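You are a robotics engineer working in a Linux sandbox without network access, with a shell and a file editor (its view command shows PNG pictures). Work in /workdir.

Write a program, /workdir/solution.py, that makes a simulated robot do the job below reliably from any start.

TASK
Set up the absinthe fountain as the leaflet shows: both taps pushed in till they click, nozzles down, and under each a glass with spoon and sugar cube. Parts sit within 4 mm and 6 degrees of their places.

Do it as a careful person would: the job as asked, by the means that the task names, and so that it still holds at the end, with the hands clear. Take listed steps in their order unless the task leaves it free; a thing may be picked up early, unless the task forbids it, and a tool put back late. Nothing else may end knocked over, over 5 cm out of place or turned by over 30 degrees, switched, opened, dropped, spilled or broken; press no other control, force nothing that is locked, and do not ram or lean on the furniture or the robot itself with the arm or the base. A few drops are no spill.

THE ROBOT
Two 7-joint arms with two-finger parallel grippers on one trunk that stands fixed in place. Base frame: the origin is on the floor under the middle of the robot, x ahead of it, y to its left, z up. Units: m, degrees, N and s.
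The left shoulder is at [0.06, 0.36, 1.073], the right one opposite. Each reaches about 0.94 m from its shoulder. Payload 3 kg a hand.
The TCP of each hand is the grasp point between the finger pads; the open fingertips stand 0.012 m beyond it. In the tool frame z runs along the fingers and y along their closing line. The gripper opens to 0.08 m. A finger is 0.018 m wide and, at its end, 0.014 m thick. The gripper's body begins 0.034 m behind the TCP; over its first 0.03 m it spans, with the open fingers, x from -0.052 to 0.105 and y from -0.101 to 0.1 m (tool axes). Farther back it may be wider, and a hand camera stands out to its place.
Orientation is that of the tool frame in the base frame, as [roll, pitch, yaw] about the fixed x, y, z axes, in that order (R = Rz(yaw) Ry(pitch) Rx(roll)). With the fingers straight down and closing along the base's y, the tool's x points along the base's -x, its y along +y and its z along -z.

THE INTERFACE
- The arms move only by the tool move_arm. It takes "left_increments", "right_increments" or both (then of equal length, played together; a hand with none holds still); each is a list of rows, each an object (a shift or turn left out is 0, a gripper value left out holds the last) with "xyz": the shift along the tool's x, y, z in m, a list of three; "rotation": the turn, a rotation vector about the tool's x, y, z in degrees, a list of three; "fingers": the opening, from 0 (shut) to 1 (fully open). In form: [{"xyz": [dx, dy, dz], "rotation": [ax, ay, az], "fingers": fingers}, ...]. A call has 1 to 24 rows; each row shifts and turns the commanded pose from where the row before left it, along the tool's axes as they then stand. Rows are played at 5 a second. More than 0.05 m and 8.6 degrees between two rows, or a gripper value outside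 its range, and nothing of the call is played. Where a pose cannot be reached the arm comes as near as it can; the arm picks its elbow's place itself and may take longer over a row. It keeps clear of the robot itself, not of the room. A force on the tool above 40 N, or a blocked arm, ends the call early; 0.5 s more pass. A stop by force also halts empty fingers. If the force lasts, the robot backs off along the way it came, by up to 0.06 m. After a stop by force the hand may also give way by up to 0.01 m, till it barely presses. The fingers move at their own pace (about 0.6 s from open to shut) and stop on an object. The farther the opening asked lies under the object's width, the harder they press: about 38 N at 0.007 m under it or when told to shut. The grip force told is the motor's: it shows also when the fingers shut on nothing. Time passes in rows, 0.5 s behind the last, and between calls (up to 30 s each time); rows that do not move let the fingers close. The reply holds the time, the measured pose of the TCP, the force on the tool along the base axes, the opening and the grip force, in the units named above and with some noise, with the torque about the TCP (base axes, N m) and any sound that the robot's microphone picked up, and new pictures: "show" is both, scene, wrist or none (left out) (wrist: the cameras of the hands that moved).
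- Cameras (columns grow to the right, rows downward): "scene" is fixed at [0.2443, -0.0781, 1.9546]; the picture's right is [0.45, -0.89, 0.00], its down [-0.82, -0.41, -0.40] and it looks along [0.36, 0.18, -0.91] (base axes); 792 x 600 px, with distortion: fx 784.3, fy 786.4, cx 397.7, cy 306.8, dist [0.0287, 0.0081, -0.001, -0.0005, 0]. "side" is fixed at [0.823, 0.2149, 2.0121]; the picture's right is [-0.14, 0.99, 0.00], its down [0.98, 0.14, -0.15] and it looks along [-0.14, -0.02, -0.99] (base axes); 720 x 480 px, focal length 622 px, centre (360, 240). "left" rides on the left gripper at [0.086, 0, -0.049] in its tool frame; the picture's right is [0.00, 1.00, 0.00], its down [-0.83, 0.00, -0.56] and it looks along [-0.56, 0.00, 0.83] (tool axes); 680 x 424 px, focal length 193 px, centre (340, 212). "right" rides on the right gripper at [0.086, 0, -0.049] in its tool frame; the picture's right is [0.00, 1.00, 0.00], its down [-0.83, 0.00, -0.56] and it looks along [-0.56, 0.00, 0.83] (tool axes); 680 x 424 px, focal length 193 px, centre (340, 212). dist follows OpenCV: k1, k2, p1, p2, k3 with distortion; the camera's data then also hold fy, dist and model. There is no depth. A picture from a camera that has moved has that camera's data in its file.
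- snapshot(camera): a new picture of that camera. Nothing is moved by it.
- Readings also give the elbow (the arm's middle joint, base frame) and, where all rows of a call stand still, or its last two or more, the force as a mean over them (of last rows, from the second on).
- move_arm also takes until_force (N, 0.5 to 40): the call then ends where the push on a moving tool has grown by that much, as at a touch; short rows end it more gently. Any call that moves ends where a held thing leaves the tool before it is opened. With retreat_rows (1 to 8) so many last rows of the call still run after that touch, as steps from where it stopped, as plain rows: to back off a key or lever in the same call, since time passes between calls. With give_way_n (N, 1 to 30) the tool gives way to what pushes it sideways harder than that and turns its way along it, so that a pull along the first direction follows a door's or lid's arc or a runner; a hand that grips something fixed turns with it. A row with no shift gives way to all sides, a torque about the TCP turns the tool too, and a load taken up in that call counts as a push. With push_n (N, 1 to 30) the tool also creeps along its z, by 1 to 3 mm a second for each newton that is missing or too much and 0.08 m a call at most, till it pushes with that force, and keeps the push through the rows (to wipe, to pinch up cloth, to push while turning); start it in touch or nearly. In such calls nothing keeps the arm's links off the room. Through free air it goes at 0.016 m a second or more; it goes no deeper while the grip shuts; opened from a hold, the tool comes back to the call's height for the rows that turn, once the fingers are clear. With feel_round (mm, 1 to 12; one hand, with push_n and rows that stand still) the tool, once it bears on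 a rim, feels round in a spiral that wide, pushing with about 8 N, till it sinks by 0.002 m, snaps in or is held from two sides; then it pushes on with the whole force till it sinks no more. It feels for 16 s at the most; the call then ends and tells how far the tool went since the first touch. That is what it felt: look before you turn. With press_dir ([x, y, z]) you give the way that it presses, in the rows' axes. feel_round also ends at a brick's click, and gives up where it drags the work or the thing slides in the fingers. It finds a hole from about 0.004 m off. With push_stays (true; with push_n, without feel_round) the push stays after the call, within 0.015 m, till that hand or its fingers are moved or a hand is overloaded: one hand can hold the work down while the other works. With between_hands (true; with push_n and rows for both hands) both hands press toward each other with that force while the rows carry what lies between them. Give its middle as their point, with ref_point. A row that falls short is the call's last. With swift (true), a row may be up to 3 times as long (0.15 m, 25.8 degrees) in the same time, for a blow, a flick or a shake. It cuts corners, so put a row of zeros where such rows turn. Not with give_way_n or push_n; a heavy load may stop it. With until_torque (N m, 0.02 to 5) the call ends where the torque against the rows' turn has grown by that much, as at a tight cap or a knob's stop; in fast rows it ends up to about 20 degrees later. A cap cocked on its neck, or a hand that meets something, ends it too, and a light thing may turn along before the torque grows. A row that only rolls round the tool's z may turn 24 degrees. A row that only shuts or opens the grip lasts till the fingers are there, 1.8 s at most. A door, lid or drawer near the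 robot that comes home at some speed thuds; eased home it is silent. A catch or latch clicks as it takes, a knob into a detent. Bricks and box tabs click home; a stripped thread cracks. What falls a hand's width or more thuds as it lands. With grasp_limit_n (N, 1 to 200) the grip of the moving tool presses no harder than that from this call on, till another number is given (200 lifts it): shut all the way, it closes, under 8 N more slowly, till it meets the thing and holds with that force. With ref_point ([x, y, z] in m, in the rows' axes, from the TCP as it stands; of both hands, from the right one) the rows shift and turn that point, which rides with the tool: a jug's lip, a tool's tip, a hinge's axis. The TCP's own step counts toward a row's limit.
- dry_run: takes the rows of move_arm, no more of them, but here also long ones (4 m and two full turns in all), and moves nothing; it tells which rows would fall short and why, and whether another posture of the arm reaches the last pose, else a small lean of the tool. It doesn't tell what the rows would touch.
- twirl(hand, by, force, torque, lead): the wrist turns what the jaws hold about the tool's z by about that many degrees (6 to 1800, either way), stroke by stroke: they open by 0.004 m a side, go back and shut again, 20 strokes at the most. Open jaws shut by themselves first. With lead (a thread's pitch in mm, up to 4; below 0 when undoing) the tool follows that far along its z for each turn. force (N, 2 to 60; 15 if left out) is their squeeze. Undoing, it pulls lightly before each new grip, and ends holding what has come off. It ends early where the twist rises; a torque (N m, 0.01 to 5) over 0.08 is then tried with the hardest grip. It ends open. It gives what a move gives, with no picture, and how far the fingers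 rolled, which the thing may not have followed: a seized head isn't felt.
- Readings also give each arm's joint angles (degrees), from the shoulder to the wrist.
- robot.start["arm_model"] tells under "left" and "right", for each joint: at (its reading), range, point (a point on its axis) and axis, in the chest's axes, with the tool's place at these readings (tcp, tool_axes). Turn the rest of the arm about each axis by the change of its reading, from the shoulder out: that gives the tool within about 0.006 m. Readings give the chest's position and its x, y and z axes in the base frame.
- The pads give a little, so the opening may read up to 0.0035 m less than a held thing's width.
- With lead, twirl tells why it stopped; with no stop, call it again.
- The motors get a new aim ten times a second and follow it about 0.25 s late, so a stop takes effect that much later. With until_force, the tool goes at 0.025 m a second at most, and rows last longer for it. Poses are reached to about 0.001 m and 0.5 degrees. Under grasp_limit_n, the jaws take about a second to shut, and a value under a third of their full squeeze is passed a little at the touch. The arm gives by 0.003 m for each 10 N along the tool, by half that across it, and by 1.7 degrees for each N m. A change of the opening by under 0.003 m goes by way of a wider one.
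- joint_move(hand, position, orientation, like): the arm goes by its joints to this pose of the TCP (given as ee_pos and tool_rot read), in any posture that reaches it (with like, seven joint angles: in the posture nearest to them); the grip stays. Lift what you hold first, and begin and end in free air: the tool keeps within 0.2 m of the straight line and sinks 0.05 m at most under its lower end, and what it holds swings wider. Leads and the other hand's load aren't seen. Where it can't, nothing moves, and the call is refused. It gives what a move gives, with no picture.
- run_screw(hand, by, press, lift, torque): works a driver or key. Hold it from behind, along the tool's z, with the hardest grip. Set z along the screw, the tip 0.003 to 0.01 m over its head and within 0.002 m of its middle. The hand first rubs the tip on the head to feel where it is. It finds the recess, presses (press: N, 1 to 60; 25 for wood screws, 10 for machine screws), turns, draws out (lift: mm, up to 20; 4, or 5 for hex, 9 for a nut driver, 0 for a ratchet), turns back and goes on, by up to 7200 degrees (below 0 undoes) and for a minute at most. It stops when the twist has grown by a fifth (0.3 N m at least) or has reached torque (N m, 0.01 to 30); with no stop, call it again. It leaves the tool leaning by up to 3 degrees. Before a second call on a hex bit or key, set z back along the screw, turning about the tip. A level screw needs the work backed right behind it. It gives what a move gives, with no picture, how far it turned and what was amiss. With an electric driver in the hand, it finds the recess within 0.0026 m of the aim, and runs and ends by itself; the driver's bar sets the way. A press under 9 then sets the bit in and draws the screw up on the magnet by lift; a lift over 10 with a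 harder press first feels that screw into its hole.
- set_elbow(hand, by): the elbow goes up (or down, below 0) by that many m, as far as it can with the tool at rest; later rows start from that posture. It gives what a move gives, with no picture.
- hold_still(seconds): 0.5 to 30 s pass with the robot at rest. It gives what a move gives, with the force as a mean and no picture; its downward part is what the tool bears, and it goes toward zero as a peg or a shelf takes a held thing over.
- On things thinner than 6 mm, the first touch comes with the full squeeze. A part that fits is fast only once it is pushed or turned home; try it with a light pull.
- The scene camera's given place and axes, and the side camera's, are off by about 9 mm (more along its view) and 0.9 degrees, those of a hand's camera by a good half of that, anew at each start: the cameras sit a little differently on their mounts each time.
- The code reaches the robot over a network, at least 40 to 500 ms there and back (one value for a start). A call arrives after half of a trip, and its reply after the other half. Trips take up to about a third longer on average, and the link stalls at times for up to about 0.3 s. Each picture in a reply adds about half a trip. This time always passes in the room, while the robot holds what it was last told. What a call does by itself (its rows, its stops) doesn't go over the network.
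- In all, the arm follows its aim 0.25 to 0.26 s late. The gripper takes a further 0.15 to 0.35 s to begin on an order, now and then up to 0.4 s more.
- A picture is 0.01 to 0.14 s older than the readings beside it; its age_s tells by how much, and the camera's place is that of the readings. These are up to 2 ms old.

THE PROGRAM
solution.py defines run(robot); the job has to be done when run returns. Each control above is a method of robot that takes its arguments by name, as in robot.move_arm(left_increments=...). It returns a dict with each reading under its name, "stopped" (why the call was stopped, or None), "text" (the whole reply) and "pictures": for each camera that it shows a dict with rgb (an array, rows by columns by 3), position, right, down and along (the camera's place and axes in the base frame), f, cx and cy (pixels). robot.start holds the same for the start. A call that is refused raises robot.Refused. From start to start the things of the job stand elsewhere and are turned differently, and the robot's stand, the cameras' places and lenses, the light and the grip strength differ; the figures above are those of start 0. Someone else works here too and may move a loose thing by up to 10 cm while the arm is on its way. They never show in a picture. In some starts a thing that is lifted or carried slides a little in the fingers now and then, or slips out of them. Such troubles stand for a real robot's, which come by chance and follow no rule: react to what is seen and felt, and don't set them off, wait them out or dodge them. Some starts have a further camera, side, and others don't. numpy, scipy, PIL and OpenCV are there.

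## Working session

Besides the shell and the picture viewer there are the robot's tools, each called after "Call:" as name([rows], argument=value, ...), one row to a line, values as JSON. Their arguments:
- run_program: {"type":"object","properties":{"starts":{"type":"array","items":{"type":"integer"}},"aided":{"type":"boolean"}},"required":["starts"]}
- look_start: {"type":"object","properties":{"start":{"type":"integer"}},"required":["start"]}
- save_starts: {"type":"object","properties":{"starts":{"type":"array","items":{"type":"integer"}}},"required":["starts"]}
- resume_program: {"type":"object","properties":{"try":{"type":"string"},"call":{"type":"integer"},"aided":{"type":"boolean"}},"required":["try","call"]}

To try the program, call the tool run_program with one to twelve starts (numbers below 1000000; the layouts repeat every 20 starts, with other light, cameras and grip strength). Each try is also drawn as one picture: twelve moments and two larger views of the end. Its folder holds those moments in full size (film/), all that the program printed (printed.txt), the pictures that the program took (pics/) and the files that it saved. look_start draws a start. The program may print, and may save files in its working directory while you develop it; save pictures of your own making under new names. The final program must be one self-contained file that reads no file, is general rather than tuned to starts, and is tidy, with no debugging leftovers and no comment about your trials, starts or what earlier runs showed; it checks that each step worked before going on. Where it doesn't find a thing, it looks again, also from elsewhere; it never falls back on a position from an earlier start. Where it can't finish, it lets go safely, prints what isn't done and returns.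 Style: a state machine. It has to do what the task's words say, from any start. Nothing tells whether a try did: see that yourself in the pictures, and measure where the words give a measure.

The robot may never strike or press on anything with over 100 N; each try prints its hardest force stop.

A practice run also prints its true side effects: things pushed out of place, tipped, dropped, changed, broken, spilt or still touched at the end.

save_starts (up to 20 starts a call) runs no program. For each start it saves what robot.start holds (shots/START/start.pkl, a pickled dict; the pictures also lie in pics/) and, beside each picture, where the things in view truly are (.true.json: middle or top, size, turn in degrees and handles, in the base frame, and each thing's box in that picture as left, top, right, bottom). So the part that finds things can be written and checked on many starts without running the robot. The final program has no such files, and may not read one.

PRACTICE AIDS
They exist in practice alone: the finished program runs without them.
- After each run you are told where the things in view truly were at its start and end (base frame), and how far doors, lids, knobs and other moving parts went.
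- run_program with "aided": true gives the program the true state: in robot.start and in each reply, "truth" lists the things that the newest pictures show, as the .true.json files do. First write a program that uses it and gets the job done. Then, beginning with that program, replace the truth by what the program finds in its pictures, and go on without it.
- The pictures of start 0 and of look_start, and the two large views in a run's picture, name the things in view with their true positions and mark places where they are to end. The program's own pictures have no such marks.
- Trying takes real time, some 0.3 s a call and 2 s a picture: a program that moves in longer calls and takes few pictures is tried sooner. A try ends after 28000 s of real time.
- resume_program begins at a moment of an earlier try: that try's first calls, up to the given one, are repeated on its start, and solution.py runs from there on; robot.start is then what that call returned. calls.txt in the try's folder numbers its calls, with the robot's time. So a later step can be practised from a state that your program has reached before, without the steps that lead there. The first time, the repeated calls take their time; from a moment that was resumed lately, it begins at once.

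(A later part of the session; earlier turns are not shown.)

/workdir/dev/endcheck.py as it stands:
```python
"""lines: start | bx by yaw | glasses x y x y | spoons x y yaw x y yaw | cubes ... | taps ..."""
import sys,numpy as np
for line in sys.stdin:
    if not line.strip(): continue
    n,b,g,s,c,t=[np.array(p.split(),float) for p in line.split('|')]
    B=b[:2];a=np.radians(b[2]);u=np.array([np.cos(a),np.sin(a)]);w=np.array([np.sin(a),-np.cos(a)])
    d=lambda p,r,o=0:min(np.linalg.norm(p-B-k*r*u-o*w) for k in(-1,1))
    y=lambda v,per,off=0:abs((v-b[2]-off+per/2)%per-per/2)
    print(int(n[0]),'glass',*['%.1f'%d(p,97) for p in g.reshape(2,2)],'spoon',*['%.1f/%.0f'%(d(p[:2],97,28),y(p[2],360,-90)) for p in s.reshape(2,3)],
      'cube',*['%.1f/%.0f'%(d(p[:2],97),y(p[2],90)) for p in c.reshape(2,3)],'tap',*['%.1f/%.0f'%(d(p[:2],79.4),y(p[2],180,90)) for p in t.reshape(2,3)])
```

```bash
cd /workdir && python dev/endcheck.py <<'EOF'
124|750 165 -91|748 70 753 262|723 261 178 722 68 179|752 260 89 748 67 89|752 245 178 748 86 -2
125|746 105 -90|746 9 746 201|716 8 -180 718 202 -180|746 8 0 746 201 0|746 184 -180 747 26 0
126|787 100 -90|788 196 787 3|759 2 180 758 195 -180|787 1 -1 787 195 90|788 179 179 786 21 -1
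128|737 109 -93|733 14 744 204|715 207 177 705 15 177|733 12 87 743 204 177|742 188 177 733 30 -3
129|754 160 -99|740 65 770 256|742 260 171 711 68 171|738 62 172 769 256 80|768 238 170 741 82 -10
130|790 220 -96|802 316 780 126|773 319 174 749 125 173|779 121 -96 801 315 -96|798 299 174 782 141 -6
131|774 187 -96|784 283 764 92|754 286 174 736 94 174|764 90 -6 783 283 -97|783 266 174 765 109 -6
EOF
cp solution.py dev/solution_036.py; wc -l src/*.py; ls runs/036_start127 runs/036_start127/film; ls runs/036_start127/pics | tail -20; tail -30 runs/036_start127/calls.txt | cut -c1-220
```

```text
124 glass 2.0 1.3 spoon 1.6/1 1.8/0 cube 2.0/0 1.1/0 tap 0.9/1 0.7/1
125 glass 1.0 1.0 spoon 2.0/0 0.0/0 cube 0.0/0 1.0/0 tap 0.4/0 1.1/0
126 glass 1.4 0.0 spoon 1.0/0 2.2/0 cube 2.0/1 2.0/0 tap 1.1/1 1.1/1
128 glass 2.2 2.7 spoon 0.9/0 1.7/0 cube 1.1/0 2.1/0 tap 0.9/0 0.3/0
129 glass 1.4 0.8 spoon 0.5/0 0.6/0 cube 2.3/1 0.3/1 tap 1.6/1 0.7/1
130 glass 1.9 2.5 spoon 0.8/0 3.3/1 cube 2.7/0 1.7/0 tap 0.3/0 0.3/0
131 glass 0.5 1.5 spoon 2.3/0 0.5/0 cube 0.5/0 1.2/1 tap 0.7/0 1.2/0
   106 src/a_head.py
   274 src/b_parts.py
   252 src/c_vision.py
   133 src/d_survey.py
   168 src/d_tfind.py
   223 src/e_arm.py
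   325 src/f_plan.py
   261 src/f_steps.py
   152 src/g_hand.py
   449 src/h_job.py
  2343 total
runs/036_start127:
calls.txt
film
film.png
pics
printed.txt
solution.py

runs/036_start127/film:
00_0s.png
01_24s.png
02_60s.png
03_112s.png
04_139s.png
05_196s.png
06_245s.png
07_344s.png
08_432s.png
09_535s.png
10_734s.png
11_812s.png
444_left.json
444_left.png
454_left.json
454_left.png
456_left.json
456_left.png
465_left.json
465_left.png
467_left.json
467_left.png
478_left.json
478_left.png
481_left.json
481_left.png
488_left.json
488_left.png
490_left.json
490_left.png
492_left.json
492_left.png
419 764.3 s move_arm
420 766.1 s move_arm
421 767.3 s move_arm
422 768.2 s move_arm
423 770.8 s move_arm
424 771.8 s move_arm
425 772.8 s move_arm
426 773.8 s move_arm
427 774.8 s move_arm
428 777.0 s move_arm
429 778.0 s move_arm
430 780.0 s move_arm
431 785.1 s move_arm
432 786.1 s move_arm
433 787.2 s move_arm
434 788.2 s move_arm
435 789.2 s move_arm
436 790.2 s move_arm
437 794.2 s move_arm
438 795.6 s move_arm
439 796.5 s move_arm
440 798.7 s move_arm
441 799.7 s move_arm
442 801.5 s move_arm
443 802.4 s move_arm
444 804.1 s move_arm
445 806.1 s joint_move
446 807.9 s joint_move
447 809.9 s joint_move
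448 811.6 s joint_move
```

View /workdir/runs/036_start127/film.png

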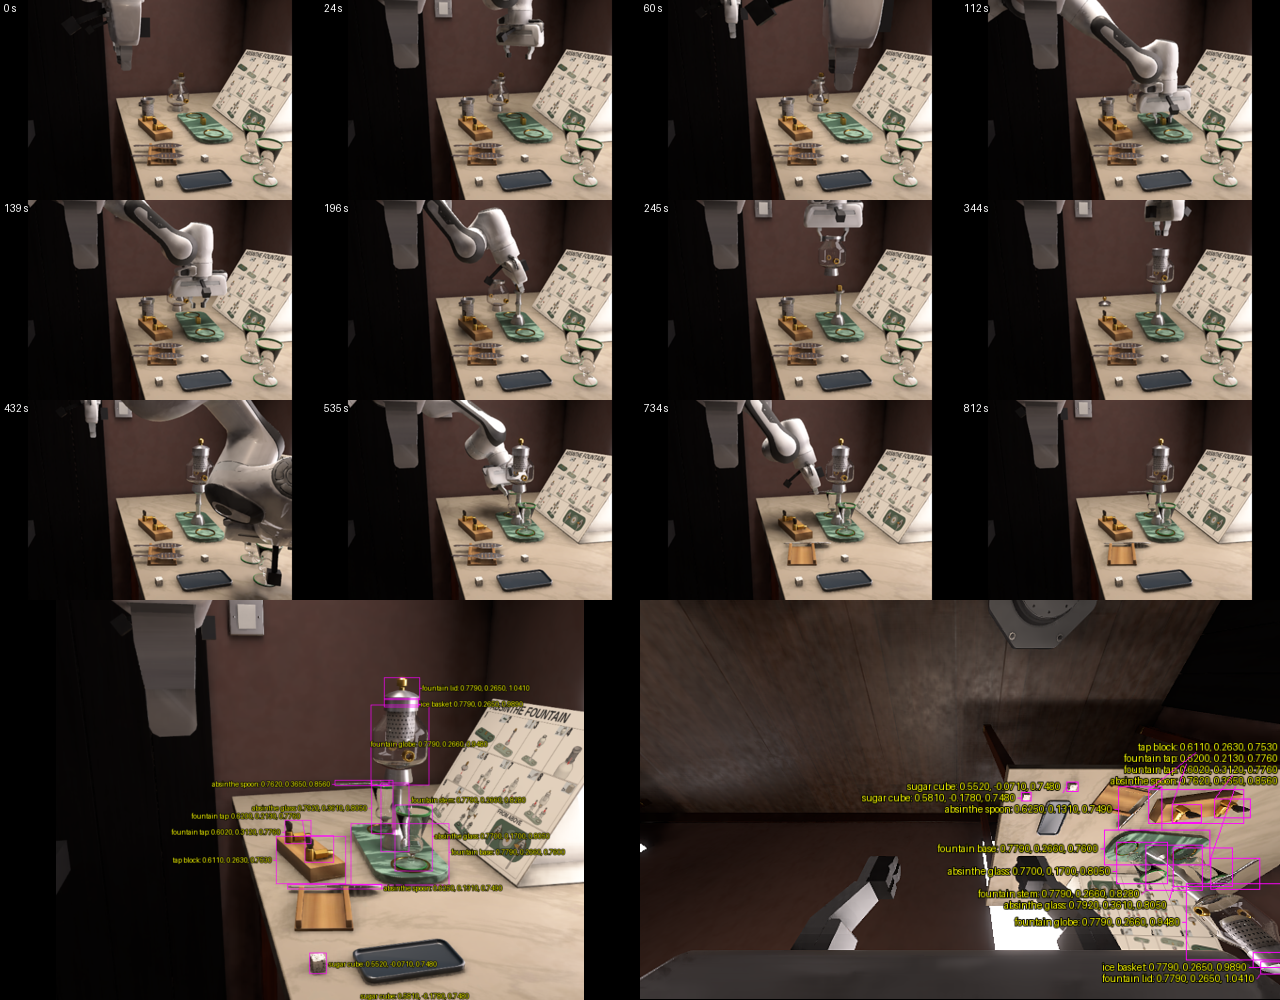

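```bash
cd /workdir && cat src/a_head.py src/f_plan.py
```

```text
"""Set up the absinthe fountain as its leaflet shows.

The hand cameras are calibrated on a short survey of the table, and the parts
are found by fitting their outlines to the pictures. A state machine then takes
them in the leaflet's order: plan, look, grip, carry, seat, let go, check.
Lengths are in metres, except for the shapes of the parts, which are in mm.
"""
import copy
import itertools
from dataclasses import dataclass, field, replace
from enum import Enum
from functools import cache, cached_property

import cv2
import numpy as np
from numpy.lib.stride_tricks import sliding_window_view
from scipy import ndimage
from scipy.optimize import least_squares
from scipy.spatial import ConvexHull
from scipy.spatial.distance import cdist
from scipy.spatial.transform import Rotation

MM = 1e-3
HANDS = ("left", "right")


# ---------------------------------------------------------------- poses

def pose(position=(0, 0, 0), turn=(0, 0, 0)):
    """A 4 x 4 pose from a position and a rotation vector in degrees."""
    result = np.eye(4)
    result[:3, :3] = Rotation.from_rotvec(turn, degrees=True).as_matrix()
    result[:3, 3] = position
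    return result


def upright(position, yaw=0.0):
    return pose(position, (0, 0, yaw))


def tool_pose(position, azimuth=0.0, lean=0.0, flipped=False):
    """Fingers down, leaning toward the azimuth; the camera trails unless flipped."""
    down = np.diag([1.0, -1, -1, 1] if flipped else [-1.0, 1, -1, 1])
    return upright(position, azimuth) @ pose(turn=(0, -lean, 0)) @ down


def shifted(frame, shift):
    result = frame.copy()
    result[..., :3, 3] += shift
    return result


def raised(frame, height):
    return shifted(frame, (0, 0, height))


def inverse(frame):
    return np.linalg.inv(frame)


def carry(frame, points):
    return points @ frame[:3, :3].T + frame[:3, 3]


def unit(vectors):
    return vectors / np.maximum(np.linalg.norm(vectors, axis=-1, keepdims=True), 1e-12)


def wrap(angle, period=360.0):
    return (angle + period / 2) % period - period / 2


def yaw_of(frame):
    return np.degrees(np.arctan2(frame[1, 0], frame[0, 0]))


def tilt_of(frame):
    return np.degrees(np.arctan2(np.hypot(*frame[:2, 2]), frame[2, 2]))


def turn_between(first, second):
    """The rotation vector (degrees, base axes) that takes one pose to another."""
    return Rotation.from_matrix(second[:3, :3] @ first[:3, :3].T).as_rotvec(degrees=True)


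def gap(first, second):
    """Distance and angle between two poses."""
    return np.linalg.norm(second[:3, 3] - first[:3, 3]), np.linalg.norm(turn_between(first, second))


def nudged(frame, shift, turn):
    """A pose shifted along the base axes and turned about its own origin."""
    result = pose(frame[:3, 3] + shift, turn)
    result[:3, :3] = result[:3, :3] @ frame[:3, :3]
    return result


def between(first, second, count):
    """Evenly spaced poses after the first, up to the second."""
    shares = np.arange(1, count + 1)[:, None] / count
    frames = shifted(np.tile(first, (count, 1, 1)), shares * (second[:3, 3] - first[:3, 3]))
    turns = Rotation.from_rotvec(shares * turn_between(first, second), degrees=True)
    frames[:, :3, :3] = turns.as_matrix() @ first[:3, :3]
    return frames


# ---------------------------------------------------------------- planning a move of one part

@dataclass(eq=False)
class Grasp:
    """A way to hold a part.

    frame:   the tool's pose in the frame of the held part
    width:   of the part between the fingers
    cost:    how little it is liked
    gape:    how much wider the fingers open to take it
    play:    how much wider they open to let go
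    change:  how the part turns as the fingers close on it, or swings between them as it is lifted
    probe:   how much deeper they feel for the table before they close
    """
    frame: np.ndarray
    width: float
    cost: float
    gape: float = 18 * MM
    play: float = 10 * MM
    change: np.ndarray = field(default_factory=pose)
    probe: float = 0.0

    @property
    def opening(self):
        return min(self.width + self.gape, 0.08)

    @property
    def release(self):
        return self.width + self.play

    @property
    def swings(self):
        return tilt_of(self.change) > 1

    def start(self, part):
        """The pose that the held part has with the tool where it grips."""
        return part.frame @ self.change

    def tool(self, part):
        return self.start(part) @ self.frame

    def lifted(self, part):
        """The part's pose once it has gone straight up."""
        start = self.start(part)
        return raised(start, part.kind.lowest(part.frame) - part.kind.lowest(start) + first_lift(part.kind))


def grasps_at(x, tips, width, azimuths, leans, liked_lean=0, cost=0.0, **details):
    """Grasps from above whose finger tips reach down to a height; sizes in mm."""
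    found = []
    for azimuth, lean, flipped in itertools.product(azimuths, leans, (False, True)):
        z = tips + 12 * np.cos(np.radians(lean)) + 9 * np.sin(np.radians(lean))
        found.append(Grasp(tool_pose(np.array([x, 0, z]) * MM, azimuth, lean, flipped), width * MM,
                           cost + abs(lean - liked_lean) / 40 + 0.1 * flipped, **details))
    return found


def grasps_across(place, width, depth, azimuths, leans, axis=np.eye(4), droop=0, cost=1.0):
    """Grasps from the side, at a place along an axis, whose finger tips reach past it by some depth; sizes in mm.

    A part that is held far from its middle swings down about the closing line by the droop.
    """
    found = []
    for azimuth, lean, flipped in itertools.product(azimuths, leans, (False, True)):
        gripping, carrying = (axis @ tool_pose((0, 0, place * MM), azimuth, angle, flipped)
                              @ pose((0, 0, (depth - 12) * MM)) for angle in (lean, lean - droop))
        found.append(Grasp(carrying, width * MM, cost + abs(lean - droop) / 60 * bool(droop), gape=12 * MM,
                           change=gripping @ inverse(carrying)))
    return found


AROUND, SIDES, LEANS = range(0, 360, 15), range(0, 360, 90), (0, 12, 24, 36, 48)
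GRASPS = {
    "base": grasps_at(0, 22, 14, (0, 180), (0, 7, 14, 24)) + grasps_at(0, 22, 23, (90, 270), (0, 7, 14, 24), cost=0.1),
    "stem": grasps_at(0, 126.5, 13, (0, 180), LEANS) + grasps_at(0, 126.5, 22, (90, 270), LEANS, cost=0.1)
    + grasps_at(0, 113, 40, AROUND, LEANS, cost=1.2),
    "globe": grasps_at(0, 119, 58, AROUND, LEANS),
    "basket": grasps_at(0, 66, 57, AROUND, LEANS),
    "lid": grasps_at(0, 22, 17, AROUND, LEANS),
    "glass": grasps_at(0, 85, 60, AROUND, LEANS + (60,)),
    "spoon": [grasp for x in (-72, -84) for grasp in grasps_at(x, -8, 10, (0,), (0, 10, 20, 30, 40), cost=-x / 50)],
    "cube": [grasp for tips, cost in ((2.5, 0), (7, 0.5)) for twist in (0, -22, 22)
             for grasp in grasps_at(0, tips, 16, SIDES, LEANS + (60,), cost=cost + abs(twist) / 15,
                                    change=upright((0, 0, 0), twist))]
    + grasps_at(0, 10.5, 16, SIDES, (0,), cost=1.5),
    "tap": grasps_at(16, -8.5, 16, (0,), (10, 14, 18, 24, 30, 36, 44), liked_lean=24, play=16 * MM),
}
SLANTS, WIDE_SLANTS = (40, 52, 64, 76, 88), (45, 60, 75, 90, 105, 120, 135)
RESCUES = {
    "stem": grasps_across(55, 18, 8, AROUND, WIDE_SLANTS, cost=2),
    "basket": grasps_across(71, 57, 8, AROUND, SLANTS) + grasps_across(36, 48, 8, AROUND, WIDE_SLANTS),
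    "lid": grasps_across(9, 60, 8, AROUND, SLANTS),
    "glass": grasps_across(37, 37, 8, AROUND, WIDE_SLANTS, cost=2),
    "tap": grasps_across(22, 5, 6, (90, 270), (16, 28) + SLANTS + (105, 120, 135))
    + grasps_across(-23, 6.4, 4, range(0, 360, 30), (100, 115, 130, 145))
    + grasps_across(22, 16, 5, range(0, 360, 30), WIDE_SLANTS, axis=pose(turn=(0, 90, 0))),
    "spoon": [grasp for x, width, cost in ((-42, 9, 2), (-52, 9, 2), (-70, 9, 2), (-80, 9, 3))
              for grasp in grasps_at(x, 0.5, width, (0, 180), (0, 7, 14, 24, 36), cost=cost,
                                     gape=8 * MM, probe=3 * MM)],
}
RIMS = {"stem": (123, 40), "globe": (132, 58), "glass": (95, 60)}   # height and width at which a heavy part is held
HANGING_TILT = 22                                                   # at which the pads then stop its swing


@cache
def hanging_grasps(name, tilt):
    return grasps_across(*RIMS[name], 8, AROUND, range(16, 125, 12), droop=tilt - HANGING_TILT)


def grasps_for(part):
    """The usual grasps, or also those for a part that has toppled or a spoon that may lie flat on the table."""
    name = part.kind.name
    if part.toppled and name in RIMS:
        return hanging_grasps(name, 5 * round(tilt_of(part.frame) / 5)) + RESCUES.get(name, [])
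    return GRASPS[name] + (RESCUES.get(name, []) if part.toppled or part.kind is SPOON else [])


@dataclass
class Goal:
    """Where a part is to go, and the shift from there at which it hovers clear before going in.

    It may end turned by any multiple of the period; without one, of its own.
    """
    frame: np.ndarray
    hover: np.ndarray
    step: object = None
    period: int = 0


@dataclass
class Plan:
    hand: str
    part: Part
    grasp: Grasp
    goal: Goal
    turn: float
    route: list
    posture: np.ndarray
    cost: float

    def __post_init__(self):
        self.origin, self.lifted = self.grasp.start(self.part), self.grasp.lifted(self.part)

    @property
    def target(self):
        return self.goal.frame @ upright((0, 0, 0), self.turn)

    @property
    def makeshift(self):
        return self.grasp not in GRASPS[self.part.kind.name]


LOOK_HEIGHT = 0.06      # of the tool over its grasp, for the look before gripping


def first_lift(kind):
    """How far a part goes straight up before it may go sideways, and how high over the table it is carried."""
    return {BASE: 0.008, TAP: 0.03}.get(kind, 0.024)


def way_in(tools):
    """Tool poses by which an open hand comes down on a part."""
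    return [raised(tools, height) for height in (LOOK_HEIGHT, 0.02, 0)]


def way_out(tools):
    """Tool poses by which an open hand leaves a part that it has set down."""
    return [tools, tools @ pose((0, 0, -0.02)), raised(tools @ pose((0, 0, -0.045)), 0.01)]


def tightness(clearance):
    """A cost that grows as the free space runs out."""
    return np.where(clearance < MM, np.inf, 1.5 * (1 - np.clip(clearance / 0.015, 0, 1)) ** 2)


def station_costs(arm, ways, openings, obstacles):
    """The cost of gripping or letting go by each of some ways; a way is a few tool poses."""
    ways = np.stack(ways, 1)
    keys = ways.round(5).reshape(len(ways), -1) + 0.0
    _, first, back = np.unique(keys, axis=0, return_index=True, return_inverse=True)
    ways, openings = ways[first], np.asarray(openings)[first]
    spare = arm.spare_reach(ways).min(1)
    costs = np.where(spare > 4 * MM, (1 - np.minimum(spare / 0.04, 1)) ** 2, np.inf)
    for opening in np.unique(openings[np.isfinite(costs)]):
        chosen = np.isfinite(costs) & (openings == opening)
        costs[chosen] += tightness(obstacles.clearance(posed(ways[chosen], hand_balls(opening))).min(1))
    chosen = np.isfinite(costs)
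    if chosen.any():
        joints, reached = arm.postures(ways[chosen, 0])
        leeway = np.where(reached, arm.leeway(joints), 0).max(1)
        costs[chosen] += np.where(leeway > 0, (1 - np.minimum(leeway / 25, 1)) ** 2, np.inf)
    return costs[back.ravel()]


def pick_costs(arm, part, obstacles):
    """The cost of each grasp of a part where it stands."""
    grasps = grasps_for(part)
    return station_costs(arm, way_in(np.array([grasp.tool(part) for grasp in grasps])),
                         [grasp.opening for grasp in grasps], obstacles.without(part).including(part))


class Router:
    """Finds ways for hand and part from where it stands to where it hovers.

    They keep low and off the table's edge, so that little harm is done if the part is lost.
    """

    def __init__(self, part, grasp, end, obstacles):
        self.kind, self.obstacles, self.off_table = part.kind, obstacles, obstacles.without_table()
        self.hand = posed(grasp.frame, hand_balls(grasp.width))
        self.ends = np.array([grasp.lifted(part), end])
        self.free_at_ends = np.maximum(self.free(self.ends) - MM, 0)
        self.backward = -unit((end @ grasp.frame)[:3, 2] * (1, 1, 0)) * 0.08

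    def free(self, frames):
        return np.minimum(self.obstacles.clearance(posed(frames, self.hand)),
                          self.off_table.clearance(posed(frames, skin(self.kind))))

    def from_ends(self, frames):
        return np.linalg.norm(frames[:, :3, 3] - self.ends[:, None, :3, 3], axis=2)

    def drops(self, frames):
        return posed(frames, skin(self.kind))[..., 2].min(1) - self.obstacles.room.table

    def skimming(self, waypoints):
        """The lowest free poses over the ground track of some waypoints."""
        track = dense([raised(frame, -frame[2, 3]) for frame in waypoints], 0.02, 12)
        track[:, 2, 3] = first_lift(self.kind) - self.drops(track)
        track[[0, -1], 2, 3] = waypoints[0][2, 3], waypoints[-1][2, 3]
        ahead = np.arange(len(track)) - np.arange(len(track))[:, None]
        cleared = np.zeros(len(track))
        for _ in range(16):
            track[:, 2, 3] = (track[:, 2, 3] - np.maximum(0.06 * ahead, -0.012 * ahead)).max(1)
            new = np.flatnonzero(track[:, 2, 3] > cleared + 1e-6)
            if not len(new):
                break
            wanted = np.minimum((self.free_at_ends[:, None] + 0.25 * self.from_ends(track[new])).min(0), 0.016)
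            lacking = wanted - self.free(track[new])
            cleared[new] = track[new, 2, 3]
            track[new, 2, 3] += (lacking > 0) * (lacking + 0.01)
        bends = np.abs(np.diff(track[:, :3, 3], 2, axis=0)).max(1, initial=0) > 0.1 * MM
        return [track[0], *track[1:-1][bends], track[-1]]

    def route(self, passing, entry, off_wall=0.0):
        """The cost of a way that draws off the wall, passes over some poses and comes in from another, and that way."""
        first = shifted(self.ends[0], (0, -off_wall, 0))
        route = [first] * bool(off_wall) + self.skimming([first, *passing, entry]) + [entry]
        path = dense([self.ends[0], *route, self.ends[1]], 0.02, 12)
        free, from_ends = self.free(path), self.from_ends(path)
        free += max(3 * MM - free[0], 0) * (from_ends[0] < 0.03)
        at_edge = np.clip((self.obstacles.room.front + 0.08 - (path @ np.r_[self.kind.middle, 1])[:, 0]) / 0.04, 0, 3)
        risk = 1 + np.minimum(self.drops(path), 0.15) * (8 + 12 * at_edge)
        cost = (tightness(free + 0.3 * np.maximum(0.04 - from_ends.min(0), 0) - 4 * MM).max()
                + np.linalg.norm(np.diff(path[:, :3, 3], axis=0), axis=1) @ risk[1:])
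        return cost if free.min() > MM else np.inf, route

    def routes(self):
        """Free ways, each with its cost, the best first."""
        start, end = self.ends
        entries = [shifted(end, shift) for shift in (0, self.backward, (-0.09, 0, 0), self.backward + (-0.07, 0, 0))]
        found = [self.route([], entry) for entry in entries if self.free(dense([entry, end], 0.02)).min() > MM]
        found.sort(key=lambda item: item[0])
        for entry in [route[-1] for cost, route in found[:1 if found and np.isfinite(found[0][0]) else None]]:
            thirds = between(start, entry, 3)[:2]
            aside = 0.07 * unit(np.cross(entry[:3, 3] - start[:3, 3], (0, 0, 1)))
            in_front = thirds.copy()
            in_front[:, 0, 3] = np.minimum(thirds[:, 0, 3], min(start[0, 3], end[0, 3] - 0.19))
            detours = shifted(thirds, aside), shifted(thirds, -aside), in_front
            found += [self.route(passing, entry) for passing in detours]
            if start[1, 3] > self.obstacles.room.wall - 0.12:
                found += [self.route([], entry, off_wall) for off_wall in (0.02, 0.06)]
        return sorted((item for item in found if np.isfinite(item[0])), key=lambda item: item[0])


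def tool_path(start, target, hover, grasp, route):
    """All the poses of the tool in one move of a part."""
    carried = dense([start, *route, shifted(target, hover), target]) @ grasp.frame
    return np.concatenate([dense([raised(carried[0], LOOK_HEIGHT), carried[0]]), carried, dense(way_out(carried[-1]))])


def plan_move(arms, part, goal, obstacles_for, avoid=()):
    """The best way found for one hand to take a part to its goal, or None."""
    grasps, turns = grasps_for(part), range(0, 360, goal.period or part.kind.period or 15)
    frames = np.array([grasp.frame for grasp in grasps])
    targets = np.array([goal.frame @ upright((0, 0, 0), turn) for turn in turns])
    turning = np.array([gap(part.frame, target)[1] for target in targets])
    choices = []
    for hand, arm in arms.items():
        obstacles = obstacles_for(hand).without(part)
        pick = pick_costs(arm, part, obstacles)
        usable = np.flatnonzero(np.isfinite(pick))
        if not len(usable):
            continue
        tools = (targets[None] @ frames[usable, None]).reshape(-1, 4, 4)
        place = station_costs(arm, way_out(tools) + [shifted(tools, goal.hover)],
                              np.repeat([grasps[k].release for k in usable], len(turns)), obstacles)
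        for (k, t), cost in zip(itertools.product(usable, range(len(turns))), place):
            cost += pick[k] + grasps[k].cost + turning[t] / 150 + 2 * avoid.count((hand, grasps[k]))
            if np.isfinite(cost):
                choices.append((cost, hand, k, t))
    plans, tried = [], []
    for cost, hand, k, t in sorted(choices):
        if len(plans) >= 4 or len(tried) >= (40 if goal.step else 16):
            break
        if tried.count((hand, k)) >= 4:
            continue
        tried.append((hand, k))
        arm, grasp, obstacles = arms[hand], grasps[k], obstacles_for(hand).without(part)
        joints, reached = arm.postures(raised(grasp.tool(part), LOOK_HEIGHT)[None])
        seeds, start = joints[reached], grasp.start(part)
        if not len(seeds):
            continue
        for route_cost, route in Router(part, grasp, shifted(targets[t], goal.hover), obstacles).routes()[:4]:
            history, through = arm.follow(seeds, tool_path(start, targets[t], goal.hover, grasp, route))
            strain = (tightness(obstacles.clearance(arm.link_balls(history)).min(1) - 0.01)
                      + (1 - np.minimum(arm.leeway(history).min(1) / 20, 1)) ** 2
                      + np.abs(np.diff(history, axis=1)).max((1, 2)) / 15 + np.abs(seeds[:, 2]) / 200)
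            strain[~through] = np.inf
            if np.isfinite(strain.min()):
                plans.append(Plan(hand, part, grasp, goal, turns[t], route, seeds[strain.argmin()],
                                  cost + route_cost + strain.min()))
                break
    return min(plans, key=lambda plan: plan.cost, default=None)
```

```bash
cd /workdir && cat src/f_steps.py src/g_hand.py
```

```text
# ---------------------------------------------------------------- the steps of the leaflet

@dataclass(eq=False)
class Step:
    """One part of the set-up.

    offset:  its pose in the frame of the step that bears it
    hover:   the shift, in its own frame, at which it is clear of that
    loose:   it only lies there, so nothing guides it to its place
    part:    the part that has been seen in this place
    tries:   how often it has been put there amiss
    """
    name: str
    kind: Kind
    host: object
    offset: np.ndarray
    hover: tuple
    loose: bool = False
    part: Part = None
    tries: int = 0

    def ideal(self, base):
        return self.host.ideal(base) @ self.offset if self.host else base

    def goal(self, base):
        frame = self.ideal(base)
        if self.host and self.host.part:
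            on_host = self.host.part.frame @ self.offset
            frame = between(frame, on_host, 2)[0] if self.loose else on_host
        return Goal(frame, frame[:3, :3] @ self.hover * MM, self)


def leaflet_steps():
    """The steps in their order. The round end of the base is on the right, the spoons point away."""
    def above(height, x=0.0, yaw=0.0):
        return upright((x * MM, 0, height * MM), yaw)

    base = Step("base", BASE, None, np.eye(4), (0, 0, 8))
    stem = Step("stem", STEM, base, above(16), (0, 0, 34))
    globe = Step("globe", GLOBE, stem, above(125), (0, 0, 30))
    basket = Step("basket", BASKET, globe, above(70), (0, 0, 75))
    lid = Step("lid", LID, basket, above(70), (0, 0, 20))
    glasses, spoons, cubes, taps = [], [], [], []
    for side, x, yaw in (("left", -RING, 0), ("right", RING, 180)):
        glasses.append(Step(f"{side} glass", GLASS, base, above(16, x, 90), (0, 0, 14)))
        spoons.append(Step(f"{side} spoon", SPOON, glasses[-1], above(99), (0, 0, 14), loose=True))
        cubes.append(Step(f"{side} cube", CUBE, spoons[-1], above(2), (0, 0, 12), loose=True))
        taps.append(Step(f"{side} tap", TAP, globe, above(SOCKET_HEIGHT, x, yaw), (-20, 0, 0)))
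    return [base, stem, globe, basket, lid, *glasses, *spoons, *cubes, *taps]


class Planner:
    """Chooses the next move: straight to the leaflet's place if it can, else by way of a free spot."""

    def __init__(self, arms, parked, room, parts, steps):
        self.arms, self.parked, self.room, self.parts, self.steps = arms, parked, room, parts, steps
        self.base = next(part for part in parts if part.kind is BASE)
        self.failed, self.laid_out = [], []
        self.homes = [Part(part.kind, part.frame) for part in parts
                      if part.kind in (SPOON, TAP) and part.position[2] > room.table + 0.01]

    def obstacles(self, hand, parts=None):
        other, = (balls for name, balls in self.parked.items() if name != hand)
        return Obstacles(self.room, self.parts if parts is None else parts, other)

    def loose(self, kind):
        return [part for part in self.parts if part.kind is kind and not part.placed]

    def occupant(self, kind, frame):
        """The part of a kind that is at about a pose, if any."""
        return next((part for part in self.parts if part.kind is kind and gap(part.frame, frame)[0] < 0.03), None)

    def scene_before(self, kind, base):
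        """The parts as they will stand when the turn of a kind has come."""
        earlier = list(itertools.takewhile(lambda step: step.kind is not kind, self.steps))
        return ([Part(step.kind, step.ideal(base)) for step in earlier]
                + [part for part in self.parts if all(part.kind is not step.kind for step in earlier)])

    def direct(self, part, goal, parts=None):
        return plan_move(self.arms, part, goal, lambda hand: self.obstacles(hand, parts), self.failed)

    def awkwardness(self, part, parts):
        """The cost of the easiest grasp of a part among others."""
        return min(pick_costs(arm, part, self.obstacles(hand, parts)).min() for hand, arm in self.arms.items())

    def roomy_spots(self, part, toward, parts, for_both, rest=np.eye(4)):
        """Goals on the table, turned like a pose and near it, at which one or both hands have room; the best first."""
        room = self.room
        frames = np.array([upright((x, y, room.table), yaw_of(toward))
                           for x in np.arange(room.front + 0.04, room.back - 0.04, 0.03)
                           for y in np.arange(room.right + 0.05, room.wall - 0.1, 0.03)])
        obstacles = Obstacles(room, parts).without(part).without_table()
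        grip = GRASPS[part.kind.name][0].frame[2, 3]
        room_for_hand = np.array([[0, 0, grip, 0.025], [-0.02, 0, grip + 0.09, 0.07]])
        crowding = (Obstacles.FAR - obstacles.clearance(posed(frames, room_for_hand)[:, :, None])).sum(1)
        stretch = np.sort([np.linalg.norm(frames[:, :2, 3] - arm.shoulder[:2], axis=1)
                           for arm in self.arms.values()], axis=0)
        cost = (np.maximum(stretch[int(for_both)] - 0.72, 0) / 0.05 + crowding / 0.03
                + 0.5 * (frames[:, 0, 3] < room.front + 0.06)
                + np.linalg.norm(frames[:, :2, 3] - toward[:2, 3], axis=1) * (1 if for_both else 4))
        rest = shifted(rest, carry(rest, part.kind.middle) * (-1, -1, 0))
        bodies = posed(frames @ rest, skin(part.kind))
        usable = ((obstacles.clearance(bodies) > 0.015) & (bodies[..., 0].min(1) > room.front + 0.04 * part.toppled)
                  & (np.linalg.norm(frames[:, :2, 3] - part.position[:2], axis=1) > 0.06))
        chosen = []
        for k in np.argsort(cost):
            if usable[k] and all(gap(frames[k], frames[other])[0] > 0.035 for other in chosen):
                chosen.append(k)
                yield Goal(frames[k] @ rest, np.array([0, 0, 0.014]), period=15 * part.toppled)

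    def holder_spots(self, part, goal):
        """Goals for a spoon or a tap: the free places on its holder, and for a spoon the other glass."""
        homes = [home.frame for home in self.homes if home.kind is part.kind]
        glasses = [step.goal(self.base.frame).frame for step in self.due()
                   if step is not goal.step and step.kind is part.kind is SPOON]
        vacant = [frame for frame in homes + glasses if not self.occupant(part.kind, frame)]
        if part.kind is TAP:
            return [Goal(frame @ upright((0, 0, 0), turn), np.array([0, 0, 0.026]))
                    for turn in (0, 30, -30, 60, -60, 90, -90) for frame in vacant]
        return [Goal(frame, np.array([0, 0, 0.014])) for frame in vacant]

    def lay_out(self, part):
        """A move that lays a toppled part down in the open in a new way, best on its side and top toward the robot."""
        sides = [TAP.resting(82, turn) for turn in (90, -90)] if part.kind is TAP else []
        as_it_lies = part.kind.resting(tilt_of(part.frame), np.degrees(np.arctan2(part.frame[2, 1], -part.frame[2, 0])))
        for rest, yaw in itertools.product(sides + [as_it_lies], (180, 110, 250, 0)):
            laid = upright((0, 0, 0), yaw) @ rest
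            if any(other is part and gap(frame, laid)[1] < 30 for other, frame in self.laid_out):
                continue
            spots = self.roomy_spots(part, upright(part.position, yaw), self.parts, True, raised(rest, 4 * MM))
            for spot in itertools.islice(spots, 2):
                plan = self.direct(part, replace(spot, period=360))
                if plan:
                    self.laid_out.append((part, spot.frame))
                    return plan
        return None

    def staged(self, part, goal, later):
        """The first of the moves that take a part to a goal; the rest must work in the later scene."""
        if not np.isfinite(self.awkwardness(part, self.parts)):
            return None
        if part.kind in (SPOON, TAP):
            spots = self.holder_spots(part, goal)
        else:
            spots = itertools.islice(self.roomy_spots(part, goal.frame, self.parts + later, True),
                                     5 if part.toppled else 12)
        found, rest = [], [other for other in later if other is not part]
        for spot in spots:
            first = self.direct(part, spot)
            second = first and self.direct(Part(part.kind, first.target), goal, rest)
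            if second:
                found.append((first.cost + second.cost, first))
            if len(found) == 2:
                break
        if found:
            return min(found, key=lambda item: item[0])[1]
        if part.toppled:
            return self.lay_out(part) if part.kind is not LID else None
        if part.kind in (SPOON, TAP) or self.awkwardness(part, later) < 0.8:
            return None
        spots = itertools.islice(self.roomy_spots(part, part.frame, self.parts + later, False), 12)
        return next(filter(None, (self.direct(part, spot) for spot in spots
                                  if self.awkwardness(Part(part.kind, spot.frame), rest) < 0.8)), None)

    def set_aside(self, part):
        """A move to a spot from which a part can go to its place when its turn has come."""
        step = next(step for step in self.steps if step.kind is part.kind and not step.part)
        later = self.parts if step in self.due() else self.scene_before(part.kind, self.base.frame)
        return self.staged(part, step.goal(self.base.frame), later)

    def make_room(self, part):
        """A move that takes a neighbour out of the way of the hand."""
        neighbours = [other for kind in (GLASS, STEM, GLOBE, BASKET, LID, CUBE) for other in self.loose(kind)
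                      if other is not part and gap(part.frame, other.frame)[0] < 0.16]
        neighbours.sort(key=lambda other: (self.awkwardness(part, [item for item in self.parts if item is not other]),
                                           gap(part.frame, other.frame)[0]))
        return next(filter(None, map(self.set_aside, neighbours)), None)

    @cached_property
    def working_poses(self):
        """For the spoons, cubes and taps: the tool poses, in the base's frame, that are clear of the fountain."""
        found, site = [], upright((self.room.front + 0.1, 0, self.room.table), -90)
        for step in self.steps[7:]:
            kind, frame = step.kind, step.ideal(site)
            tools = np.array([frame @ upright((0, 0, 0), turn) @ grasp.frame
                              for turn in range(0, 360, kind.period) for grasp in GRASPS[kind.name]])
            built = Obstacles(self.room, [part for part in self.scene_before(kind, site) if part not in self.parts])
            ways = np.stack(way_out(tools) + [shifted(tools, frame[:3, :3] @ step.hover * MM)], 1)
            free = built.clearance(posed(ways, hand_balls(GRASPS[kind.name][0].release))).min(1)
            found.append(inverse(site) @ ways[free > min(free.max() - MM, 4 * MM)][:, [0, -1]])
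        return found

    def spare_reach(self, sites):
        """The reach that the arms would have to spare where it is tightest, for each pose of the base."""
        spare = np.array([[arm.spare_reach(sites[:, None, None] @ tools).min(2).max(1) for arm in self.arms.values()]
                          for tools in self.working_poses])
        return spare.max(1).min(0)

    def base_stands_well(self):
        return abs(wrap(yaw_of(self.base.frame) + 90)) < 30 and self.spare_reach(self.base.frame[None])[0] > 15 * MM

    def resite_base(self):
        """A move that turns the base the leaflet's way and brings it within reach."""
        shifts = np.arange(-0.105, 0.106, 0.015)
        sites = np.array([upright(self.base.position + (x, y, 0), yaw)
                          for x in shifts for y in shifts for yaw in range(-114, -77, 6)])
        reach = self.spare_reach(sites)
        sites, reach = sites[reach > 18 * MM], reach[reach > 18 * MM]
        free = Obstacles(self.room, self.parts).without(self.base).without_table().clearance(posed(sites, skin(BASE)))
        cost = (np.maximum(0.04 - reach, 0) / 0.015 + (Obstacles.FAR - free) / 0.01
                + np.linalg.norm(sites[:, :3, 3] - self.base.position, axis=1) / 0.04 + np.abs(sites[:, 0, 0]) * 2)
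        plans = (self.direct(self.base, Goal(sites[k], np.array([0, 0, 8 * MM]), self.steps[0]))
                 for k in np.argsort(cost)[:60:3] if free[k] > 5 * MM)
        return next(filter(None, plans), None)

    def clear_ahead(self):
        """A move that takes a part away from where the fountain would shut it in."""
        for step in self.steps[5::2]:
            later = self.scene_before(step.kind, self.base.frame)
            for part in self.loose(step.kind):
                if self.awkwardness(part, later) > 2:
                    plan = self.set_aside(part) or self.make_room(part)
                    if plan:
                        return plan
        return None

    def due(self):
        """The open steps of the kind whose turn it is."""
        waiting = [step for step in self.steps if not step.part]
        return [step for step in waiting if step.kind is waiting[0].kind]

    def next_move(self):
        due = self.due()
        if due[0].kind is BASE:
            return self.resite_base()
        fallen = [part for part in self.parts
                  if part.toppled or part.kind is SPOON and part.position[2] < self.room.table + 0.01]
        plan = next(filter(None, map(self.set_aside, fallen)), None) or due[0].kind is STEM and self.clear_ahead()
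        if plan:
            return plan
        goals, parts = {step: step.goal(self.base.frame) for step in due}, self.loose(due[0].kind)
        occupants = {step: self.occupant(step.kind, goals[step].frame) for step in due}
        scenes = {step: [other for other in self.parts if other is not occupants[step]] for step in due}
        plans = {(part, step): self.direct(part, goals[step], scenes[step]) for part in parts for step in due}

        def cost(pair):
            return plans[pair].cost + 3 * plans[pair].makeshift if plans[pair] else 12

        for pairs in sorted((list(zip(order, due)) for order in itertools.permutations(parts)),
                            key=lambda pairs: sum(map(cost, pairs))):
            for part, step in sorted(pairs, key=cost, reverse=due[0].kind is SPOON):
                if occupants[step] not in (None, part):
                    continue
                plan = plans[part, step]
                if not plan or plan.makeshift:
                    plan = self.staged(part, goals[step], self.parts) or plan
                if plan:
                    return plan
        return next(filter(None, map(self.make_room, parts)), None)


# ---------------------------------------------------------------- driving a hand

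class Setback(Exception):
    """A step did not go as planned."""


class Hand:
    """One arm of the robot with its gripper and camera. Moves start from the measured pose."""

    def __init__(self, robot, name, readings):
        self.robot, self.name, self.readings = robot, name, readings
        chest = pose(readings["chest position"])
        chest[:3, :3] = np.transpose(readings["chest axes"])
        self.arm = Arm(readings["arm_model"][name], chest)
        self.correction = np.eye(4)
        self.load, self.held = None, np.eye(4)      # the part in the fingers, and its pose in the tool frame
        self.sounds = []

    def reading(self, name):
        return np.array(self.readings[f"{self.name}_{name}"], float)

    @property
    def tool(self):
        frame = pose(self.reading("ee_pos"))
        frame[:3, :3] = Rotation.from_euler("xyz", self.reading("tool_rot"), degrees=True).as_matrix()
        return frame

    @property
    def joints(self):
        return self.reading("joint angles")

    @property
    def width(self):
        return float(self.reading("grip_width"))

    def balls(self):
        return self.arm.all_balls(self.joints[None], hand_balls(self.width))[0]

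    def bearing(self, frame):
        """The tool's pose at which the held part has a pose."""
        return frame @ inverse(self.held)

    def call(self, control, **arguments):
        reply = getattr(self.robot, control)(**arguments)
        self.readings.update(reply)
        self.sounds += [line for line in reply["text"].splitlines() if line.startswith("heard")]
        return reply

    def play(self, rows, **options):
        """Play rows in as few calls as may be; gives the reason if they were stopped."""
        for index in range(0, len(rows), 24):
            reply = self.call("move_arm", **{f"{self.name}_increments": rows[index:index + 24]}, **options)
            if reply["stopped"]:
                return reply["stopped"]
        return None

    def rows(self, waypoints, stride):
        path = dense([self.tool, *waypoints], stride, min(7.5, 400 * stride))
        return [{"xyz": step[:3, 3].tolist(),
                 "rotation": Rotation.from_matrix(step[:3, :3]).as_rotvec(degrees=True).tolist()}
                for step in inverse(path[:-1]) @ path[1:]]

    def move(self, *waypoints, stride=0.025):
        """Move along straight lines through free air."""
        stopped = self.play(self.rows(waypoints, stride))
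        distance, angle = gap(self.tool, waypoints[-1])
        if stopped or distance > 10 * MM or angle > 4:
            raise Setback(f"the {self.name} hand did not get through ({stopped or 'it fell short'})")

    def settle(self, goal, tolerance=0.35 * MM):
        """Take up what the arm has missed of a pose."""
        for _ in range(4):
            distance, angle = gap(self.tool, goal)
            if distance < tolerance and angle < 0.3:
                return
            self.move(goal, stride=0.012)

    def feel(self, goal, force, stride):
        """Move toward a pose until the push has grown by the force; tells whether it did."""
        return bool(self.play(self.rows([goal], stride), until_force=force))

    def set_fingers(self, width, **options):
        self.play([{"fingers": float(np.clip(width / 0.08, 0, 1))}], **options)

    def take_posture(self, joints):
        """Go to a posture along a straight line of the joints, or else take the tool along the same curve."""
        for step in np.linspace(self.joints, joints, int(np.abs(joints - self.joints).max() / 45) + 2)[1:]:
            tool = self.arm.forward(step[None])[0][0]
            turn = Rotation.from_matrix(tool[:3, :3]).as_euler("xyz", degrees=True)
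            try:
                reply = self.call("joint_move", hand=self.name, position=tool[:3, 3].tolist(),
                                  orientation=turn.tolist(), like=step.tolist())
            except self.robot.Refused:
                self.move(*self.arm.forward(np.linspace(self.joints, step, 6)[1:])[0])
                continue
            if reply["stopped"]:
                raise Setback(f"the {self.name} arm was stopped ({reply['stopped']})")

    def look(self):
        reply = self.call("move_arm", **{f"{self.name}_increments": [{}]}, show="wrist")
        load = self.load and Part(self.load.kind, self.tool @ self.held)
        return View(self.name, reply["pictures"][self.name], self.tool, self.width, self.correction, load)


def vantages(hand, view, part, obstacles):
    """Free poses near a hand's own from which it would see most of a part, each unlike those before it."""
    directions = unit(np.array([step for step in itertools.product((-1, 0, 1), (-1, 0, 1), (0, 1)) if any(step)]))
    start, shifts = hand.tool, 0.04 * directions
    ways = shifted(np.tile(start, (len(shifts), 4, 1, 1)), shifts[:, None] * np.linspace(0.25, 1, 4)[:, None])
    body = hand_balls(hand.width)
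    if hand.load:
        body = np.vstack([body, posed(hand.held, skin(hand.load.kind))])
    wanted = min(obstacles.clearance(posed(start, body)[None])[0] - 0.5 * MM, 8 * MM)
    _, through = hand.arm.follow(np.tile(hand.joints, (len(ways), 1)), ways.transpose(1, 0, 2, 3))
    free = (through & (obstacles.clearance(posed(ways, body)).min(1) > wanted)
            & (hand.arm.spare_reach(ways[:, -1]) > 4 * MM))
    others = [other for other in obstacles.parts if other is not part]
    merits = {k: Edges(part.kind, part.frame, [view.moved_to(ways[k, -1])], others, 1).weights.sum()
              for k in np.flatnonzero(free)}
    chosen = []
    for k in sorted(merits, key=merits.get, reverse=True):
        if all(directions[k] @ directions[other] < 0.4 for other in chosen):
            chosen.append(k)
    return ways[chosen, -1]


def viewpoints(planner, point, count):
    """Hands and postures from which a point on the table is seen from several sides, high over loose things."""
    tools = np.array([tool_pose(point, azimuth, lean) @ pose((-0.05, 0, -height / np.cos(np.radians(lean))))
                      for azimuth in range(-120, 121, 30) for lean in (0, 20, 40) for height in (0.17, 0.22)])
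    eyes = (tools @ CAMERA_MOUNT)[:, :3, 3]
    marks = point + np.array([(x, y, 0.02) for x in (-0.07, 0, 0.07) for y in (-0.07, 0, 0.07)])
    tall = [(part.kind, inverse(part.frame)) for part in planner.parts if part.placed]
    blind = np.array([np.any([kind.covers(carry(back, marks), carry(back, eye), 5 * MM)
                              for kind, back in tall] + [np.zeros(len(marks))], axis=0).mean() for eye in eyes])
    options = []
    for name, arm in planner.arms.items():
        obstacles = planner.obstacles(name)
        joints, reached = arm.postures(tools)
        for k, seed in zip(*np.nonzero(reached & (arm.leeway(joints) > 8))):
            if obstacles.clearance(arm.all_balls(joints[k, seed][None], hand_balls(0.08)))[0] > 0.025:
                cost = (3 * blind[k] + 5 * np.linalg.norm(eyes[k] - point)
                        + np.abs(joints[k, seed, [2, 4, 6]]).sum() / 400
                        + 2 * np.linalg.norm(eyes[k, :2] - arm.shoulder[:2]))
                options.append((cost, name, k, joints[k, seed]))
    chosen = []
    while options and len(chosen) < count:
        chosen.append(min(options, key=lambda option: option[0]))
        options = [option for option in options if np.linalg.norm(eyes[option[2]] - eyes[chosen[-1][2]]) > 0.09]
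    return sorted(((name, posture) for _, name, _, posture in chosen), key=lambda item: item[0])
```

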